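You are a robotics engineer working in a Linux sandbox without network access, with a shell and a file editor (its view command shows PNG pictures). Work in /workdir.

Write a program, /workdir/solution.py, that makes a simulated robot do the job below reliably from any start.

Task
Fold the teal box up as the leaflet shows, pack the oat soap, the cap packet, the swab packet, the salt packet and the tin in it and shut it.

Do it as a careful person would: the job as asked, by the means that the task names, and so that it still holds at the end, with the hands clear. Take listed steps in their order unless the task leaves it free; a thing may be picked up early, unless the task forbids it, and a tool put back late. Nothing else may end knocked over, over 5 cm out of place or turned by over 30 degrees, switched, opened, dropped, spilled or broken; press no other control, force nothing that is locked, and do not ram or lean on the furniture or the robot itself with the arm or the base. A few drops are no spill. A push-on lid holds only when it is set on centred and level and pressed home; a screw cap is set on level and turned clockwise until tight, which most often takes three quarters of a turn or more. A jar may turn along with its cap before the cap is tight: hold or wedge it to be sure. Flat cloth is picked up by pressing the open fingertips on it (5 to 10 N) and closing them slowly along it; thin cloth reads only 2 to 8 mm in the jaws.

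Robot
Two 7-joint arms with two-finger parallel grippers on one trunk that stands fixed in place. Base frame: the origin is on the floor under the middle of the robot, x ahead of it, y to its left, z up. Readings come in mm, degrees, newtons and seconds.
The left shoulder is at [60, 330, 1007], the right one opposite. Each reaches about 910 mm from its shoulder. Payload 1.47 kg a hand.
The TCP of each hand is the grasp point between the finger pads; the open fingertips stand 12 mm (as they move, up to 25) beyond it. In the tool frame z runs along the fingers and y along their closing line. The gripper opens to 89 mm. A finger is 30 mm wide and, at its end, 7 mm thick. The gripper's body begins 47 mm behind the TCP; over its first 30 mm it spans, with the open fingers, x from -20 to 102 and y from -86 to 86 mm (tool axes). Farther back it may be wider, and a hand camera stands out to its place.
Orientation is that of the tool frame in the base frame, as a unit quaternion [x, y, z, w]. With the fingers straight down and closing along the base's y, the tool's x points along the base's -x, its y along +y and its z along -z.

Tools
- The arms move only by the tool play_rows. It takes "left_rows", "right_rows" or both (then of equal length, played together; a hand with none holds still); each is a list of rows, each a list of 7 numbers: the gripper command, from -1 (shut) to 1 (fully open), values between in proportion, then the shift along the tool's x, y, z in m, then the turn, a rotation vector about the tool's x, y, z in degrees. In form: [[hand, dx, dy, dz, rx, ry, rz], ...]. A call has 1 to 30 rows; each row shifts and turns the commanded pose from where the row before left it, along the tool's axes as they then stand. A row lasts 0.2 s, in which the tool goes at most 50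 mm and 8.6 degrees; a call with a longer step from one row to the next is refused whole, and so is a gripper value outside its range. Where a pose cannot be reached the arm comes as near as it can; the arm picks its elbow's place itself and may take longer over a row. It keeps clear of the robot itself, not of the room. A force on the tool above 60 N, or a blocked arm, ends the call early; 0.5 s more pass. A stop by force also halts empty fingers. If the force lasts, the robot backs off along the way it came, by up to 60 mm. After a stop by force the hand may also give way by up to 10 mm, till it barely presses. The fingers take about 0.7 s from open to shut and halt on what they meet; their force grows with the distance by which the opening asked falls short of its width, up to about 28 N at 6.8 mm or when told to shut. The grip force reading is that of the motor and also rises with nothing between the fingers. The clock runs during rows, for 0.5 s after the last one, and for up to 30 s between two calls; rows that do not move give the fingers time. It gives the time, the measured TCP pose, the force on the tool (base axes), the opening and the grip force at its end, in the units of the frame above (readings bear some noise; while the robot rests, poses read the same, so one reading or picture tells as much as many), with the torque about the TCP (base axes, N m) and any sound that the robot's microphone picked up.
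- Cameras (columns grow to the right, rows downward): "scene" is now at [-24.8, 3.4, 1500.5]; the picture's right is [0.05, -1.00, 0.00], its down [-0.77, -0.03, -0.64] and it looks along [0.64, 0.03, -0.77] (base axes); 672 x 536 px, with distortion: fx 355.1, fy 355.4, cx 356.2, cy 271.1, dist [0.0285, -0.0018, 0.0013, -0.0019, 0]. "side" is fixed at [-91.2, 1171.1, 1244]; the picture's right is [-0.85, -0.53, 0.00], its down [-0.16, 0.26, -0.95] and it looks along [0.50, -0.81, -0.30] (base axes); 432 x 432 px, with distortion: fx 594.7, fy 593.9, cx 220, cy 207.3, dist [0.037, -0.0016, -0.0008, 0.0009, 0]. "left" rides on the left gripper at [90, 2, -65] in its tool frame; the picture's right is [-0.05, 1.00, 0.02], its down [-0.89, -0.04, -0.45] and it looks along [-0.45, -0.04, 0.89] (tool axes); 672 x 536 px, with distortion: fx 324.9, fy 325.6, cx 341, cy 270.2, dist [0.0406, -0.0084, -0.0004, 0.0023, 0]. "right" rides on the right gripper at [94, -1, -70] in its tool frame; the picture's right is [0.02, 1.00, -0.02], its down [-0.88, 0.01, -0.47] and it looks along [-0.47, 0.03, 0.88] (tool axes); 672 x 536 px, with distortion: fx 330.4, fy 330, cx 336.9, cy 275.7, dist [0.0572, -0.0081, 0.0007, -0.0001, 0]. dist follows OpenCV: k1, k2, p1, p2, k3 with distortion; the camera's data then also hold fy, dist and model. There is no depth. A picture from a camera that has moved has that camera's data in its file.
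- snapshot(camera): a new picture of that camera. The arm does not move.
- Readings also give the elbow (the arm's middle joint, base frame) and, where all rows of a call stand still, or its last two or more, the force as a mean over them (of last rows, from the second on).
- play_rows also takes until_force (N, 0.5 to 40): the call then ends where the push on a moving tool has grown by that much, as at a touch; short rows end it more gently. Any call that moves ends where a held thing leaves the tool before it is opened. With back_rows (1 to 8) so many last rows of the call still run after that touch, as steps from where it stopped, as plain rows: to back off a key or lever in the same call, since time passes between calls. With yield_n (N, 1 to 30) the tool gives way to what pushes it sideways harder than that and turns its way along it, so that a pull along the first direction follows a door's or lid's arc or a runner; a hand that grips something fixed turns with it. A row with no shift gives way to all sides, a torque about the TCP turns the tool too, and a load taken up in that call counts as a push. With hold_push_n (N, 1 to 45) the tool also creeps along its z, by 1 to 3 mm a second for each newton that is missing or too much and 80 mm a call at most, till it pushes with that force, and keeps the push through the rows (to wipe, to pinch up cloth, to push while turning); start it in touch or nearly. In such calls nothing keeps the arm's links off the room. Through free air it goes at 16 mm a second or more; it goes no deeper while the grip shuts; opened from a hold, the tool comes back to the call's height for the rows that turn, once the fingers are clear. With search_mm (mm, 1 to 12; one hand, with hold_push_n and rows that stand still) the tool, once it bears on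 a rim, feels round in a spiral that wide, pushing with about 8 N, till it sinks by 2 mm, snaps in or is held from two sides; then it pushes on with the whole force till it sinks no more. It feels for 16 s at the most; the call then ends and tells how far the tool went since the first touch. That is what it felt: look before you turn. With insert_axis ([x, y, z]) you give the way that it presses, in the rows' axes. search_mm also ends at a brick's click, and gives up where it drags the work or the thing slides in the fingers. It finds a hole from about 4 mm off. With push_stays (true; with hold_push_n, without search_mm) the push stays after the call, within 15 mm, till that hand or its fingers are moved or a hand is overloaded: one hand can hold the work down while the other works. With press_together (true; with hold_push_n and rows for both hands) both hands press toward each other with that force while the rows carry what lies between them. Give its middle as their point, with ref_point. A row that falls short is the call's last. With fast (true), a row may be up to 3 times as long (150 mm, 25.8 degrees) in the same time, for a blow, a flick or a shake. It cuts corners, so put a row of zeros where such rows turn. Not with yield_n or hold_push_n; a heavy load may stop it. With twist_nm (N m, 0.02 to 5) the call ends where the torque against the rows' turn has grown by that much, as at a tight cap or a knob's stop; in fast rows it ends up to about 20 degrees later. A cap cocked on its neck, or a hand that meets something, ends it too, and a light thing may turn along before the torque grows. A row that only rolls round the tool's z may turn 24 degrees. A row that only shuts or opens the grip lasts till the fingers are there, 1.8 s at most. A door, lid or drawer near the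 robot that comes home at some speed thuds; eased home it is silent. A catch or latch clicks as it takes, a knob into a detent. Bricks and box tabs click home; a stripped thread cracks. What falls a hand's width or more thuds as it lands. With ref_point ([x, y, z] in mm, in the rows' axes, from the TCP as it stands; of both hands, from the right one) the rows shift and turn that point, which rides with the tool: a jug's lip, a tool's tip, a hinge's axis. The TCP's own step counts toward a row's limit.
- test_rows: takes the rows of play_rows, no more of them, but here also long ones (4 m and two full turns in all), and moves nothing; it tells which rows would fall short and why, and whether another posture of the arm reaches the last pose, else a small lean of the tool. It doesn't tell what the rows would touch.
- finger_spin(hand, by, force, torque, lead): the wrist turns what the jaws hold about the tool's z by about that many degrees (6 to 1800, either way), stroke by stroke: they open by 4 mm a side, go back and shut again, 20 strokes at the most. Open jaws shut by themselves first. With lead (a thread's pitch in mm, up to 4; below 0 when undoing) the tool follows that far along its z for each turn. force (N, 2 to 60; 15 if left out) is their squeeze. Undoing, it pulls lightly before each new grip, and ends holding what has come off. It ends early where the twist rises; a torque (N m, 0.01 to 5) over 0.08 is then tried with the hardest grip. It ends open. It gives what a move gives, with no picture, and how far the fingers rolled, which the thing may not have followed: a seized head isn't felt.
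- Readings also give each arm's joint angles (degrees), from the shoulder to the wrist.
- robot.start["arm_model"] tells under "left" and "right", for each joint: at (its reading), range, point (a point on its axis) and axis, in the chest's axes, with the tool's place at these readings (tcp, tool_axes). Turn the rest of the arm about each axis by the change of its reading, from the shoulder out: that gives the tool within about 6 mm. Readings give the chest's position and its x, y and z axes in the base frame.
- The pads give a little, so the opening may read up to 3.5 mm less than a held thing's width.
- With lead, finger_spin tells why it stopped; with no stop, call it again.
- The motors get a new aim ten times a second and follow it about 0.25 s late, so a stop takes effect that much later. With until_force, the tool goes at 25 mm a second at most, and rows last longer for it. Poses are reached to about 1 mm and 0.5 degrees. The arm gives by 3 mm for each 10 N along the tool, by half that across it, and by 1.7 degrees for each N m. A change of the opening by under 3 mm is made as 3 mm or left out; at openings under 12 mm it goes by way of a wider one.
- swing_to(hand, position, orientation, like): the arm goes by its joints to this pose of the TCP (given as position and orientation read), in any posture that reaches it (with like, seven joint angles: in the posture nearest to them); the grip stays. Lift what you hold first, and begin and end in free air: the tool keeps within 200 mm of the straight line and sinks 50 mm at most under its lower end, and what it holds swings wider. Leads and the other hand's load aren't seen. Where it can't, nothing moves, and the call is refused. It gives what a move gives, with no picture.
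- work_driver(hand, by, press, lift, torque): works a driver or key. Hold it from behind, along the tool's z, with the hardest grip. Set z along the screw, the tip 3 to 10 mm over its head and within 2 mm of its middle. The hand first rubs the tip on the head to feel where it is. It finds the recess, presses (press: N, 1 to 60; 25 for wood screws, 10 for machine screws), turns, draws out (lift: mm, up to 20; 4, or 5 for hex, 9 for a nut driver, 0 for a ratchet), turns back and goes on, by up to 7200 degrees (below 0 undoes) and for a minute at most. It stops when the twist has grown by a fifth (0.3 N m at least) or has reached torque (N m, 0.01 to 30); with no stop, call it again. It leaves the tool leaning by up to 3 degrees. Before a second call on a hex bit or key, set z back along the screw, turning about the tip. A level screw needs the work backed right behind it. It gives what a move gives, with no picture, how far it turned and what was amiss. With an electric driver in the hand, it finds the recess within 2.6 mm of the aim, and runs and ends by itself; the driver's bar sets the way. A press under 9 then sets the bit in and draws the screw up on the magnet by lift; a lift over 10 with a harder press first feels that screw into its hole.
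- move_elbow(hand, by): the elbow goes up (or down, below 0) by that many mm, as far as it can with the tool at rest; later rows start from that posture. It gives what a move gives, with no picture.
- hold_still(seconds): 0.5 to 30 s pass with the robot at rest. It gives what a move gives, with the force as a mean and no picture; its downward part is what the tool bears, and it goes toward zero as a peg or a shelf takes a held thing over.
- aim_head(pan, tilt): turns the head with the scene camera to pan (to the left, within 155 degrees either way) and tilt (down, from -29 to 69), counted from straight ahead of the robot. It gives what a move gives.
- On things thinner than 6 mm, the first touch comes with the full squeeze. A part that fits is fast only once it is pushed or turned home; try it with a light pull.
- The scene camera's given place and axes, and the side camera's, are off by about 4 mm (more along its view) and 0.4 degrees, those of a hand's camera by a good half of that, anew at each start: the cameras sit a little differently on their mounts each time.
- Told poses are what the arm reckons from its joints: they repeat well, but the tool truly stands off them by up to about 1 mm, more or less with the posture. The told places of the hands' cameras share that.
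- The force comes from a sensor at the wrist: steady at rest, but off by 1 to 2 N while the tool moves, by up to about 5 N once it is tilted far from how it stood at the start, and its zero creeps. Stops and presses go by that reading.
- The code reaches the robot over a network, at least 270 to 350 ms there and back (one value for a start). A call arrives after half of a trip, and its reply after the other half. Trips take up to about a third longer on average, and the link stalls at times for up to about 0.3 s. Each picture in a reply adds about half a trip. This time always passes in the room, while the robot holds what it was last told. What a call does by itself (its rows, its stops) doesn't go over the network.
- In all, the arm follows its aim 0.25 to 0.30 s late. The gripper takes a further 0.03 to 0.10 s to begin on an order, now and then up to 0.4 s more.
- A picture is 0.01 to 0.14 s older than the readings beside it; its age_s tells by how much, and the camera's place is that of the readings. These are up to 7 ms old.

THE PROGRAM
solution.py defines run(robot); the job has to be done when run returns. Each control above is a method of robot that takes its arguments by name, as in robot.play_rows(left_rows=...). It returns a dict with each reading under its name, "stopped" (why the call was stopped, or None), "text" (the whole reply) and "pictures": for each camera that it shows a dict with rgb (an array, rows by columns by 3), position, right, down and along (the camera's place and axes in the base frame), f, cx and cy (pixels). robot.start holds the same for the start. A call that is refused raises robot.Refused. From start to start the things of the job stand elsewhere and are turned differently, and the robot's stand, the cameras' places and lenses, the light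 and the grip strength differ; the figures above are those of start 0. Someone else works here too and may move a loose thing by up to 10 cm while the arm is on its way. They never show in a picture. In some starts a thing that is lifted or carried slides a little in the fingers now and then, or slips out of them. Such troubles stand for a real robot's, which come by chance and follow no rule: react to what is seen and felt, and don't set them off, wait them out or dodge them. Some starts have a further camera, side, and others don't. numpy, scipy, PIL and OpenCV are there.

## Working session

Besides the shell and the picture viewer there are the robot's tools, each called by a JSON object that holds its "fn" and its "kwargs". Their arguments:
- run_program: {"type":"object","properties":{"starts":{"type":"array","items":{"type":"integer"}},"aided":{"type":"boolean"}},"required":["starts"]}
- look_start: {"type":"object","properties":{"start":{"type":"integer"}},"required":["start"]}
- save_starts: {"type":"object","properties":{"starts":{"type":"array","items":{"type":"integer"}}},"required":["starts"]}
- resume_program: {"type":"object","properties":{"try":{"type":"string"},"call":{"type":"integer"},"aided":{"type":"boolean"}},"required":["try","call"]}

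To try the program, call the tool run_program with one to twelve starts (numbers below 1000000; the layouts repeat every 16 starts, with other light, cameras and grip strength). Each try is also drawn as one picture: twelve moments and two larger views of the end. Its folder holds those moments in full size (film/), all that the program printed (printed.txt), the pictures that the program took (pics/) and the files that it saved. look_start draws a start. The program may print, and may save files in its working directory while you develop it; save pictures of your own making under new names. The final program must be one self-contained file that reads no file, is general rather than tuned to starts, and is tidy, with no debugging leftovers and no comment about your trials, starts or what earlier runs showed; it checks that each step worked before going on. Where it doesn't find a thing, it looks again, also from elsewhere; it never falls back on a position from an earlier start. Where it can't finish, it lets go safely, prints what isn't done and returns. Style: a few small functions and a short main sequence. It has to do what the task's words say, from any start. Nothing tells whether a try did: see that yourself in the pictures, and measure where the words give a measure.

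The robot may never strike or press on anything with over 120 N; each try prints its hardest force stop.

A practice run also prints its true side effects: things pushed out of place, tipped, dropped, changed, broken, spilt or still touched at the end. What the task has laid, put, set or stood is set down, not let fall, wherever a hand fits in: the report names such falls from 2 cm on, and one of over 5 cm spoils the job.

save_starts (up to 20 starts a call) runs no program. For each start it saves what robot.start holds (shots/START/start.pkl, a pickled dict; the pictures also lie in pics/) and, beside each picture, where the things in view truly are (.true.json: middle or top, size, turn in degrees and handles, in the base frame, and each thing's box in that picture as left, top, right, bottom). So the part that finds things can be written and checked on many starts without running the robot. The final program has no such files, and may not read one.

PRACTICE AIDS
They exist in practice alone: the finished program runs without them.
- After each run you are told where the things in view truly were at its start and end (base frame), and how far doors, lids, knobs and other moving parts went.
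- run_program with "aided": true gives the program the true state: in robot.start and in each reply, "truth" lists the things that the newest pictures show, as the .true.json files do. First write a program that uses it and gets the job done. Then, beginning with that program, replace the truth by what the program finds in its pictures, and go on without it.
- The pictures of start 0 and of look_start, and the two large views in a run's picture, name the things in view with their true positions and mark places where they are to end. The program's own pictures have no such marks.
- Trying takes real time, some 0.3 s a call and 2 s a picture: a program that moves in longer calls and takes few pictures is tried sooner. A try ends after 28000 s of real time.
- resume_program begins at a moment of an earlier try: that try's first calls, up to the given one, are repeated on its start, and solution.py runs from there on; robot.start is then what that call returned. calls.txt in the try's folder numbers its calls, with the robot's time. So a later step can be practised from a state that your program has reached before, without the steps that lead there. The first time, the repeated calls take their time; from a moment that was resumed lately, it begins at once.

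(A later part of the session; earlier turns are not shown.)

```bash
cd /workdir && cat dev/lib1.py && echo ------- && cat dev/e9.py
```

```text
import pickle
import numpy as np
import cv2
from scipy.spatial.transform import Rotation as Rot

np.set_printoptions(suppress=True, precision=1, linewidth=200)
DOWN = Rot.from_quat([0, 1, 0, 0])
def rz(a): return Rot.from_euler('z', a, degrees=True)
def ry(a): return Rot.from_euler('y', a, degrees=True)
def rx(a): return Rot.from_euler('x', a, degrees=True)
def vec(*a): return np.array(a, float)
def sind(a): return np.sin(np.radians(a))
def cosd(a): return np.cos(np.radians(a))
def tip_z(gap): return float(np.interp(gap, [0, 11, 22, 44, 67, 89], [24.3, 25.1, 24.9, 23.3, 19.2, 12]))
LOG = open('log.txt', 'w')
def log(*a): print(*a, file=LOG, flush=True)

class Hand:
    def __init__(s, bot, name):
        s.bot, s.name = bot, name
        s.sync(); s.gap = s.read('finger_gap')
    def read(s, key): return s.bot.last[f'{s.name}_{key}']
    def measured(s): return np.array(s.read('position'), float), Rot.from_quat(s.read('orientation'))
    def force(s): return np.array(s.read('force'), float)
    def sync(s): s.p, s.R = s.measured()
    def split(s, R):
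        z = R.apply([0, 0, 1.])
        ax = np.cross([0, 0, -1.], z); n = np.linalg.norm(ax)
        lean = ax / n * np.degrees(np.arctan2(n, -z[2])) if n > 1e-9 else np.zeros(3)
        x = (Rot.from_rotvec(lean, degrees=True).inv() * R).apply([-1., 0, 0])
        return lean, np.degrees(np.arctan2(x[1], x[0]))
    def yaw_now(s):
        sg = 1 if s.name == 'left' else -1
        p, R = s.measured()
        d = p - R.apply([0, 0, 247]) - s.read('elbow')
        return sg * s.read('joint angles')[6] + 180 + np.degrees(np.arctan2(d[1], d[0]))
    def path(s, poses, step=45, turn=8):
        near = lambda a, b: b + (a - b + 180) % 360 - 180
        out, p0 = [], s.p
        l0, y0 = s.split(s.R); y0 = near(y0, s.yaw_now())
        for p1, R1 in poses:
            p1 = np.asarray(p1, float)
            l1, y1 = (l0, y0) if R1 is None else s.split(R1)
            y1 = near(y1, y0)
            if abs(y1 - y0) > 40:
                d = p1 - R1.apply([0, 0, 247]) - [60, 330 if s.name == 'left' else -330, 0]
                y1 = near(y1, 180 + np.degrees(np.arctan2(d[1], d[0])))
            n = int(max(1, np.ceil(np.linalg.norm(p1 - p0) / step), np.ceil(np.hypot(np.linalg.norm(l1 - l0), y1 - y0) / turn)))
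            while True:
                seg = [(p0 + (p1 - p0) * f, Rot.from_rotvec(l0 + (l1 - l0) * f, degrees=True) * rz(y0 + (y1 - y0) * f) * DOWN) for f in np.arange(n + 1) / n]
                if max((a[1].inv() * b[1]).magnitude() for a, b in zip(seg, seg[1:])) < np.radians(8.5): break
                n += 1
            out += seg[1:]
            p0, l0, y0 = p1, l1, y1
        return out
    def home(s, p, yaw=180):
        sg = 1 if s.name == 'left' else -1
        az = np.degrees(np.arctan2(p[1] - sg * 330, p[0] - 60))
        s.swing(p, rz(yaw) * DOWN, [float(x) for x in (-sg * az, 0, 0, 115, 0, 65, sg * (yaw - az - 180))])
    def go(s, p, R=None, gap=None, step=45, turn=8, wait=0, **kw):
        return s.through([(p, R)], gap, step, turn, wait, **kw)
    def through(s, poses, gap=None, step=45, turn=8, wait=0, **kw):
        if gap is not None: s.gap = gap
        path = s.path(poses, step, turn)
        return s.bot.play({s: path + path[-1:] * wait}, **kw)
    def by(s, d, **kw): return s.go(s.p + d, **kw)
    def swing(s, p, R, like):
        s.bot.last = s.bot.r.swing_to(hand=s.name, position=[float(x) for x in p], orientation=[float(x) for x in R.as_quat()], like=like)
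        s.bot.last = s.bot.r.hold_still(seconds=.5)
        s.sync()
    def st(s, tag=''):
        log(tag, 't', s.bot.last['t'], s.name, 'cmd', s.p, 'is', s.read('position'), 'F', s.read('force'), 'gap', s.read('finger_gap'), 'q', [round(q) for q in s.read('joint angles')])

class Bot:
    def __init__(s, robot):
        s.r = robot; s.last = robot.start
        if 'left_position' not in s.last: s.last = robot.hold_still(seconds=.5)
        s.L, s.R = Hand(s, 'left'), Hand(s, 'right')
        s.k = 0
    def play(s, paths, **kw):
        n = max(len(p) for p in paths.values())
        for i in range(0, n, 30):
            args = {}
            for h, path in paths.items():
                rows = []
                for k in range(i, min(n, i + 30)):
                    p, R, h.gap = (*path[min(k, len(path) - 1)], h.gap)[:3]
                    rows.append([float(x) for x in (np.clip(h.gap / 44.4 - 1, -1, 1), *(h.R.inv().apply(p - h.p) / 1000), *(h.R.inv() * R).as_rotvec(degrees=True))])
                    h.p, h.R = p, R
                args[h.name + '_rows'] = rows
            s.last = s.r.play_rows(**args, **kw)
            extra = [l for l in s.last['text'].split('\n') if not l.startswith(('t:', 'left_', 'right_', 'chest', 'head pan')) and 'joints allow' not in l]
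            if extra: log('   !!', ' '.join(extra)[:300])
            short = 'out of reach' in s.last['text']
            if s.last['stopped'] or short:
                for h in paths: h.sync()
                raise RuntimeError('stopped')
        return True
    def snap(s, cam, name=None):
        r = s.r.snapshot(camera=cam)
        if name: pickle.dump((s.last, r), open(name + '.pkl', 'wb'))
        return r['pictures'][cam]
    def truth(s):
        return {t['name'].replace('teal box ', ''): t for t in s.last.get('truth', [])}
    def tl(s, tag=''):
        T = s.truth()
        ab = lambda n: ''.join(w[0].upper() for w in n.split())
        b = T.get('teal box', {})
        log(tag, 't', s.last['t'], 'box', b.get('centre'), b.get('yaw'), b.get('tilt'), ' '.join(f"{ab(n)}={t['now']:g}" for n, t in sorted(T.items()) if 'now' in t))
-------
Z = vec(0, 0, 1)
class Box:
    def __init__(s, b): s.b = b; s.update()
    def update(s):
        T = s.b.truth(); t = T['teal box']
        piv = {'back wall': (0, 86), 'front wall': (0, -88.3), 'left side': (-83.4, -1), 'right side': (83.4, -1)}
        yaw = t['yaw']
        s.c = vec(*t['centre']) + [0, 1.2, 0]; s.c[2] = TABLE + .8; s.yaw = yaw; s.B = rz(yaw)
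    def P(s, *p): return s.c + s.B.apply(np.ravel(p))
    def pose(s, p, R, at=(0, 0, 24.3)):
        return s.P(p) - (s.B * R).apply(at), s.B * R
def tool(yaw, lean=0, to=(1, 0)):
    ax = np.cross(Z, [to[0], to[1], 0]); ax = ax / np.linalg.norm(ax)
    return Rot.from_rotvec(ax * lean, degrees=True) * rz(yaw) * DOWN
def over(h, pose, z=110, gap=None, **kw):
    p, R = pose; top = TABLE + z + 25
    way = [(vec(*h.p[:2], top), h.R)] if h.p[2] < top - 1 else []
    if gap is not None: h.gap = gap
    if (h.R.inv() * R).magnitude() > 1.75:
        aside = vec((h.p[0] + p[0]) / 2, (h.p[1] + p[1]) / 2 + (130 if h.name == 'left' else -130), top)
        way += [(aside, h.R), (aside, R)]
    mid = vec(*p[:2], max(TABLE + 95, p[2]))
    n = int(np.ceil((mid[2] - p[2]) / 12))
    return h.through(way + [(vec(*p[:2], max(top, p[2])), R), (mid, R)] + [(mid + (p - mid) * i / n, R) for i in range(1, n + 1)], **kw)
def give(h, F):
    u = h.p - [60, 330 if h.name == 'left' else -330, 0]; u[2] = 0; R = np.linalg.norm(u); u /= R
    A = np.array([u, np.cross(Z, u), Z])
    return A.T @ np.array([[.55, 0, .00048 * R], [0, .00165 * R, 0], [.00048 * R, 0, .00113 * R]]) @ A @ F
def pin(h, X, x, y, R, gap=0, force=25):
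    over(h, X.pose((x, y, 1), R, (15, 0, tip_z(gap))), gap=gap)
    for i in range(2): h.by(-give(h, force * Z - h.force()), step=4, wait=1)
    h.st('pin')
def lift(h, z=110): h.go(vec(*h.p[:2], TABLE + z + 25))
def unpin(h): h.by(give(h, h.force() * 1.3), step=6); lift(h); h.sync()
def arc(pose, a0, a1, da=7): return [pose(a) for a in np.linspace(a0, a1, 2 + int(abs(a1 - a0) / da))]
def sweep(h, pose, a0, a1, da=7, **kw): return h.through(arc(pose, a0, a1, da), **kw)
CORNER = (-15, 0, 24.3)
def where(h, X, at=CORNER):
    p, R = h.measured(); return X.B.inv().apply(p + R.apply(at) - X.c)
def engage(h, X, edge, out, push=11):
    out = vec(*out, 0); edge = vec(*edge, 0)
    Rt = tool(180 + np.degrees(np.arctan2(out[1], out[0])), 3, -out[:2])
    p, Rr = X.pose(edge + 6 * out - 2 * Z, Rt, CORNER)
    over(h, (p, Rr), gap=0)
    for i in range(5):
        if h.force()[2] > 2.5: break
        h.by(-give(h, 4 * Z) - .5 * Z, step=3)
    want = X.B.apply(push * out + 5 * Z)
    for i in range(7):
        h.by(-give(h, want - h.force()), step=3)
        k = where(h, X); F = X.B.inv().apply(h.force()); log('  engage', k - edge, F)
        if F @ out - F[2] > push - 7.5 and F[2] > 2.5: break
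    return Rt, k
def prise(b, X, h, hinge0, out2, length, amax, wait=3):
    out = vec(*out2, 0); d = lambda a: out * cosd(a) + Z * sind(a)
    Rt, k = engage(h, X, vec(*hinge0) + length * vec(*out2), out2)
    p0 = h.p + give(h, h.force())
    def rub(a): return p0 + X.B.apply(length * (d(a) - out)) - give(h, X.B.apply(np.interp(a, [20, 70], [12, 7]) * d(a) - d(a + 90))), h.R
    h.through([rub(0), rub(3)] + arc(rub, 7, amax, 7), wait=wait); h.st('70'); b.tl()
    hinge = vec(*hinge0, 0)
    h.through([X.pose(hinge + (length + 12) * d(a), Rt, CORNER) for a in np.linspace(amax, 6, 4)], step=12); b.tl('let go')
    return Rt
def flap(b, X, h, hinge0, hinge1, out2, length, amax):
    out = vec(*out2, 0); d = lambda a: out * cosd(a) + Z * sind(a)
    Rt = prise(b, X, h, hinge0, out2, length, 70)
    hinge = vec(*hinge1, 0)
    def pose(a):
        if a <= 90: return X.pose(hinge + length * d(a) - 14 * Z, Rt, CORNER)
        return X.pose(hinge + (length - 14) * d(a) + 1.5 * Z, Rt, CORNER)
    h.through([X.pose(hinge + (length + 12) * d(8), Rt, CORNER)])
    sweep(h, pose, 22, amax, 8, wait=22, step=12); h.st('max'); b.tl()
    sweep(h, pose, amax, 68, 12); lift(h); b.tl('rest'); X.update()
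def drag(b, X, c, yaw, yl=200, yr=-40):
    L, R = b.L, b.R
    over(L, X.pose((0, yl, 10), tool(270)), gap=0); over(R, X.pose((0, yr, 10), tool(90)), gap=0)
    poses = lambda z: {L: X.pose((0, yl, z), tool(270)), R: X.pose((0, yr, z), tool(90))}
    b.play({h: h.path([q], 3) for h, q in poses(-3).items()}); L.st(); R.st()
    c0, y0 = X.c.copy(), X.yaw; c1 = vec(*c, X.c[2]); n = int(max(np.linalg.norm(c1 - c0) / 10, abs(yaw - y0) / 3)) + 1
    way = {L: [], R: []}
    for f in np.arange(1, n + 1) / n:
        X.c = c0 + (c1 - c0) * f; X.B = rz(y0 + (yaw - y0) * f)
        for h, q in poses(-3).items(): way[h].append(q)
    b.play(way); L.st(); R.st(); b.tl('dragged')
    b.play({h: h.path([q], 30) for h, q in poses(110).items()}); X.update(); b.tl()
def start(b, X):
    b.L.home([450, 250, 980], 270); b.R.home([400, -250, 980], 90)
    drag(b, X, (485, -10), 0)
def sides(b, X):
    L, R = b.L, b.R
    over(R, X.pose((150, -60, 110), tool(180)))
    pin(L, X, 0, 45, tool(270, 25, (0, 1))); b.tl(); X.update()
    for s in (1, -1): flap(b, X, R, (83.4 * s, 35), (83.4 * s, -10), (s, 0), 53.1, 158)
def ear(b, X, h, sx, sy, amax=158):
    hinge = vec(sx * 84, -85.8 if sy < 0 else 83.6, 9)
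    Rt = tool(90 if sy < 0 else 270)
    def pose(a):
        d = vec(-sx * sind(a), sy * cosd(a), 0); n = vec(sx * cosd(a), sy * sind(a), 0)
        corner = vec(8 * np.clip(n[0] * 4, -1, 1), 15 * sy, 0)
        return X.pose(hinge + 43 * d + corner, Rt)
    p, Rr = pose(0); over(h, (p + X.B.apply([sx * 35, 0, 0]), Rr), gap=0)
    sweep(h, pose, 0, amax, 12, step=12, wait=12); b.tl()
    sweep(h, pose, amax, 55, 15); lift(h); b.tl('ear')
def ears(b, X):
    L, R = b.L, b.R
    for sx in (-1, 1): ear(b, X, R, sx, -1)
    unpin(L); over(L, X.pose((0, 150, 110), tool(270)))
    pin(R, X, 0, -45, tool(90, 20, (0, -1)))
    for sx in (-1, 1): ear(b, X, L, sx, 1)
    for sx in (1, -1):
        over(L, X.pose((sx * 130, 40, 30), tool(270, 15, (0, 1))))
        L.through([X.pose((sx * 92, 40, 30), tool(270, 15, (0, 1)))], step=10); b.tl(); L.st()
        L.through([X.pose((sx * 120, 40, 30), tool(270, 15, (0, 1)))], step=10); lift(L); b.tl('raised')
    unpin(R); X.update()
d = lambda a: vec(0, -cosd(a), sind(a))
def ftop(fw, fold): return vec(0, -88.3, 0) + 54 * d(fw) + 5 * d(fw + min(90, fold * .6))
def front0(b, X):
    L, R = b.L, b.R
    over(R, X.pose((0, -220, 110), tool(90)))
    pin(L, X, 0, 55, tool(270, 25, (0, 1))); X.update()
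def front1(b, X):
    L, R = b.L, b.R
    prise(b, X, R, (0, -146), (0, -1), 51.5, 42, 10)
    def pose(a, r, lean=0, dz=0): return X.pose(vec(0, -88.3, dz) + r * d(a), tool(90, lean, (0, -1)), CORNER)
    way = [(7, 112, 0, -10), (7, 104, 0, -10), (25, 102, 0, -10), (45, 104, 0, -10), (70, 106, 0, -10), (96, 107, 25, -10)]
    for a, c in zip(way, way[1:]):
        R.through([pose(*f) for f in np.linspace(a, c, 6)[1:]]); R.st(str(c)); b.tl()
    b.snap('right')
    R.through([pose(96, 115, 25)], step=6); b.tl('caught'); R.st()
def front2(b, X):
    L, R = b.L, b.R
    def pose(fw, fold, lean):
        Rl = tool(90, lean, (0, -1)); a = fw + fold
        if a <= 180: return X.pose(ftop(fw, fold) + 50 * d(a), Rl, (0, 0, 24.3))
        return X.pose(ftop(fw, fold) + np.interp(a, [180, 270], [35, 44]) * d(a) + d(a - 90), Rl, (15, 0, 24.3))
    way = [(84, 10, 25), (84, 30, 10), (86, 50, 0), (87, 70, 0), (88, 92, 0), (89, 120, 0), (90, 150, 0), (90, 175, 0)]
    for a, c in zip(way, way[1:]):
        R.through([pose(*f) for f in np.linspace(a, c, 6)[1:]]); R.st(str(c)); b.tl()
    b.snap('right')
TABLE = 746.2
def run(robot):
    b = Bot(robot); X = Box(b)
    for f in STAGES:
        f(b, X); log('=== done', f.__name__, b.last['t'])
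```

```bash
cd /workdir && cat dev/latch042.py && echo ------- && cat dev/back053.py && echo ------ && cat dev/close056.py
```

```text
def crease(b, X):
    L, R = b.L, b.R
    R.by(-give(R, 20 * Z - R.force()), step=3); R.st(); b.tl()
    for i in range(7):
        R.by(X.B.apply([0, 3, -.5]), step=3); R.st(); b.tl()
    R.by(-give(R, 8 * Z), step=3); R.st(); b.tl()
    unpin(R); b.tl(); lift(R, 130)
def fork(b, X):
    L, R = b.L, b.R
    def pose(fw, r, lean, g):
        return (*X.pose(vec(0, -88.3, 0) + (54 - r) * d(fw) + 1 * d(fw - 90), tool(180, lean, (0, -1)), (0, max(g, 6) / 2, tip_z(g))), g)
    way = [(30, 0, 40, 80), (55, 12, 45, 80), (88, 12, 45, 80), (89, 14, 45, 55), (90, 34, 45, 52), (90, 38, 35, 40), (90, 38, 17, 28), (90, 42, 6, 16), (90, 44, 0, 8), (90, 44, 0, 0), (90, 48, 0, 0)]
    over(R, pose(*way[0])[:2], z=130, gap=80)
    for a, c in zip(way, way[1:]):
        b.play({R: [pose(*f) for f in np.linspace(a, c, 6)[1:]]}); R.st(str(c)); b.tl()
    b.snap('right')
    b.play({R: [pose(*f) for f in np.linspace(way[-1], (90, 42, 0, 30), 6)[1:]]}); R.st(); b.tl()
    lift(R); b.tl(); b.snap('right')
STAGES = (crease, fork,)
-------
def back(b, X):
    L, R = b.L, b.R
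    over(R, X.pose((0, -85, 56), tool(180, 45, (0, -1)), (0, 6.5, 24.3)))
    for i in range(2): R.by(-give(R, 20 * Z - R.force()), step=4, wait=1)
    R.st(); X.update()
    def grip(a, up=0):
        return X.pose(vec(0, 86, 0) + rx(a).apply([-78.5, 129, 18 + up]), rx(a) * ry(6) * tool(270, 24, (0, 1)))
    over(L, grip(0), gap=36); L.st(); b.tl()
    L.go(L.p, gap=0); L.st('shut'); b.tl()
    for a0, a in ((0, 20), (20, 50), (50, 70)):
        sweep(L, grip, a0, a, 5); L.st(str(a)); b.tl()
    L.go(L.p, wait=10); b.snap('scene')
    sweep(L, grip, 70, 27, 5); b.tl()
    L.go(L.p, gap=36); b.tl('open')
    L.through([grip(27, 50)]); b.tl()
    def pose(a, r, lean): return X.pose((0, 86 + r * cosd(a), r * sind(a)), tool(270, lean, (0, 1)), CORNER)
    L.through([pose(48, 250, 10), pose(30, 255, 28), pose(8, 245, 28)], gap=0); b.tl()
    way = [(8, 245, 28), (6, 205, 28), (25, 185, 40), (50, 170, 50), (75, 160, 40), (97, 160, 20)]
    for a, c in zip(way, way[1:]):
        L.through([pose(*f) for f in np.linspace(a, c, 8)[1:]]); L.st(str(c)); b.tl()
    L.go(L.p, wait=15); b.tl(); b.snap('scene')
    L.through([pose(70, 170, 40), pose(45, 190, 45), pose(35, 245, 35)], step=15); b.tl('rest'); b.snap('scene')
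def shut(b, X):
    L, R = b.L, b.R
    R.p = vec(483.5, -216.8, 811.3)
    def pose(a, r, lean): return X.pose((0, 86 + r * cosd(a), r * sind(a)), tool(270, lean, (0, 1)), CORNER)
    L.through([pose(30, 255, 30), pose(10, 245, 28), pose(8, 205, 28), pose(25, 185, 40), pose(50, 170, 50), pose(75, 160, 40), pose(90, 160, 25)], step=15); b.tl()
    def pose(a): return X.pose((0, 86 + (106 + (a - 90) / 10) * cosd(a), 55 + (106 + (a - 90) / 10) * sind(a)), tool(270, np.interp(a, [90, 130], [25, 0]), (0, 1)), CORNER)
    a0 = 90
    for a in (110, 130, 145, 155, 160, 164, 168):
        sweep(L, pose, a0, a, 4); a0 = a; L.st(str(a)); b.tl()
    b.snap('right'); b.snap('scene')
    R.by(give(R, R.force() * 1.3), step=6); R.by(X.B.apply([0, -60, 30]), step=10); b.tl()
    for a in (174, 178, 180):
        sweep(L, pose, a0, a, 3); a0 = a; L.st(str(a)); b.tl()
    for F in (5, 10, 20):
        L.by(-give(L, F * Z - L.force()), step=3, wait=3); L.st(); b.tl()
    b.snap('right')
    unpin(L); b.tl(); lift(L, 200); b.tl(); b.snap('right'); b.snap('scene'); b.last = b.r.hold_still(seconds=5); b.tl()
def tuck(b, X):
    L, R = b.L, b.R
    R.p = vec(483.5, -216.8, 811.3); L.p = vec(488, -109.1, 890.3)
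    R.by(give(R, R.force() * 1.3), step=6); R.by(X.B.apply([0, -20, 10]), step=10); b.tl(); X.update()
    def lid(a, s, depth): return vec(0, 86, 54) + rx(a).apply([0, s, depth])
    def pose(a): return X.pose(lid(a, 106 + (a - 90) / 10, -1), tool(270), CORNER)
    def poke(a, s): return X.pose(lid(a, s, 24), tool(180, 50, (0, -1)))
    sweep(L, pose, 145, 157, 4); b.tl(); L.st()
    R.through([poke(157, 190), poke(157, 162)], step=8); b.tl(); R.st()
    b.play({L: arc(pose, 157, 166, 3), R: arc(lambda a: poke(a, 162), 157, 166, 3)}); b.tl(); L.st(); R.st()
    b.snap('right')
    R.by(X.B.apply([0, -60, 30]), step=10); b.tl()
    a0 = 166
    for a in (174, 178, 180):
        sweep(L, pose, a0, a, 3); a0 = a; L.st(str(a)); b.tl()
    for F in (3, 6, 10):
        L.by(-give(L, F * Z - L.force()), step=3, wait=3); L.st(); b.tl()
    b.snap('right')
    unpin(L); b.tl(); lift(L, 200); b.tl(); b.snap('right'); b.snap('scene'); b.last = b.r.hold_still(seconds=5); b.tl()
STAGES = (tuck,)
------
def wings(b, X):
    L, R = b.L, b.R
    Rt = tool(270)
    def pose(a): return X.pose(vec(0, 306.8 + 46.2 * cosd(a), 46.2 * sind(a) - 14), Rt, CORNER)
    sweep(L, pose, 22, 94, 8, wait=5, step=12); b.tl()
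    sweep(L, pose, 94, 40, 12); lift(L); b.tl('rest')
    over(L, X.pose((0, 480, 110), tool(270))); over(L, X.pose((0, 480, 110), tool(0)))
    flap(b, X, L, (-80.3, 240), (-80.3, 271), (-1, 0), 46.2, 170)
    over(L, X.pose((0, 480, 110), tool(0))); over(L, X.pose((0, 480, 110), tool(270)))
    unpin(R); over(R, X.pose((0, -100, 130), tool(90))); X.update()
def back(b, X):
    L, R = b.L, b.R
    over(R, X.pose((0, -85, 56), tool(180, 45, (0, -1)), (0, 6.5, 24.3)))
    for i in range(2): R.by(-give(R, 20 * Z - R.force()), step=4, wait=1)
    R.st(); X.update()
    def grip(a, up=0):
        return X.pose(vec(0, 86, 0) + rx(a).apply([-78.5, 129, 18 + up]), rx(a) * ry(6) * tool(270, 24, (0, 1)))
    over(L, grip(0), gap=36); L.st(); b.tl()
    L.go(L.p, gap=0); L.st('shut'); b.tl()
    for a0, a in ((0, 20), (20, 50), (50, 70)):
        sweep(L, grip, a0, a, 5); L.st(str(a)); b.tl()
    L.go(L.p, wait=10)
    sweep(L, grip, 70, 27, 5); b.tl()
    L.go(L.p, gap=36); b.tl('open')
    L.through([grip(27, 50)]); b.tl()
    def pose(a, r, lean): return X.pose((0, 86 + r * cosd(a), r * sind(a)), tool(270, lean, (0, 1)), CORNER)
    L.through([pose(48, 250, 10), pose(30, 255, 28), pose(8, 245, 28)], gap=0); b.tl()
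    way = [(8, 245, 28), (6, 205, 28), (25, 185, 40), (50, 170, 50), (75, 160, 40), (97, 160, 20)]
    for a, c in zip(way, way[1:]):
        L.through([pose(*f) for f in np.linspace(a, c, 8)[1:]]); L.st(str(c)); b.tl()
    L.go(L.p, wait=15); b.tl()
    L.through([pose(70, 170, 40), pose(45, 190, 45), pose(35, 245, 35)], step=15); b.tl('rest')

def lid(a, s, depth, bw=90): return vec(0, 86, 0) + rx(bw).apply([0, 54, 0]) + rx(a).apply([0, s, depth])
def shut(b, X):
    L, R = b.L, b.R
    def pose(a, r, lean): return X.pose((0, 86 + r * cosd(a), r * sind(a)), tool(270, lean, (0, 1)), CORNER)
    L.through([pose(30, 255, 30), pose(10, 245, 28), pose(8, 205, 28), pose(25, 185, 40), pose(50, 170, 50), pose(75, 160, 40), pose(90, 160, 25)], step=15); b.tl()
    def pose(a): return X.pose(lid(a, 106 + (a - 90) / 10, -1), tool(270, 25, (0, 1)), CORNER)
    sweep(L, pose, 90, 128, 4); b.tl()
    R.by(give(R, R.force() * 1.3), step=6); R.through([X.pose((0, -180, 130), tool(180, 45, (0, -1))), X.pose((0, -180, 170), tool(90, 8, (0, -1)))]); b.tl()
    sweep(L, pose, 128, 150, 4); b.tl(); X.update()
def tuck(b, X):
    L, R = b.L, b.R
    def poke(a, f, bw=90): return X.pose(lid(a, 166.7 + 32 * cosd(f) + sind(f), 32 * sind(f) - cosd(f), bw), tool(90, 8, (0, -1)), CORNER)
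    R.through([poke(150, 20)]); sweep(R, lambda f: poke(150, f), 20, 76, 10); b.tl(); R.st()
    b.snap('scene')
    Rt = tool(270, 5, (0, 1))
    L.through([X.pose((0, 30, 125), tool(270, 25, (0, 1)), CORNER), X.pose((0, 108, 100), Rt, CORNER), X.pose((0, 108, 44), Rt, CORNER)], step=20); b.tl()
    L.through([X.pose((0, 89, 44), Rt, CORNER)], step=5); b.tl(); L.st()
    way = [(150, 76, 90), (152, 90, 88), (156, 100, 88), (162, 100, 88), (167, 98, 88)]
    for a, c in zip(way, way[1:]):
        R.through([poke(*f) for f in np.linspace(a, c, 5)[1:]]); R.st(str(c)); b.tl()
    b.snap('scene'); b.snap('left')
    def pose(a): return X.pose(lid(a, 100, -1), tool(270, 10, (0, 1)), CORNER)
    L.through([X.pose((0, 98, 44), Rt, CORNER), X.pose((0, 98, 95), Rt, CORNER), pose(158)], step=20); b.tl()
    sweep(L, pose, 158, 167, 3); b.tl(); L.st()
    R.by(X.B.apply([0, -60, 10]), step=10); b.tl()
    def pose(a): return X.pose(lid(a, 100 + (a - 167) / 3, -1), tool(270, np.interp(a, [167, 178], [10, 0]), (0, 1)), CORNER)
    a0 = 167
    for a in (174, 178, 182):
        sweep(L, pose, a0, a, 3); a0 = a; L.st(str(a)); b.tl()
    L.by(-give(L, 5 * Z - L.force()), step=3, wait=15); L.st(); b.tl()
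    L.by(vec(0, 0, 30), step=4); b.tl(); lift(L, 200); b.tl(); b.snap('right'); b.snap('scene'); b.last = b.r.hold_still(seconds=20); b.tl()
def more(b, X):
    L, R = b.L, b.R
    Rt = tool(90, 30, (0, -1))
    R.through([X.pose((0, -130, 75), Rt), X.pose((0, -91, 62), Rt), X.pose((0, -91, 54), Rt)], step=15); R.st()
    for i in range(2): R.by(-give(R, 10 * Z - R.force()), step=4, wait=1)
    R.st(); b.tl(); X.update()
    def pose(a): return X.pose(lid(a, 106 + (a - 90) / 10, -1), tool(270, 25, (0, 1)), CORNER)
    sweep(L, pose, 128, 149, 4); b.tl(); R.st()
    R.by(give(R, R.force() * 1.3), step=6); R.through([X.pose((0, -160, 75), Rt), X.pose((0, -160, 160), tool(90, 8, (0, -1)))], step=25); b.tl(); X.update()
STAGES = (more, tuck)
```

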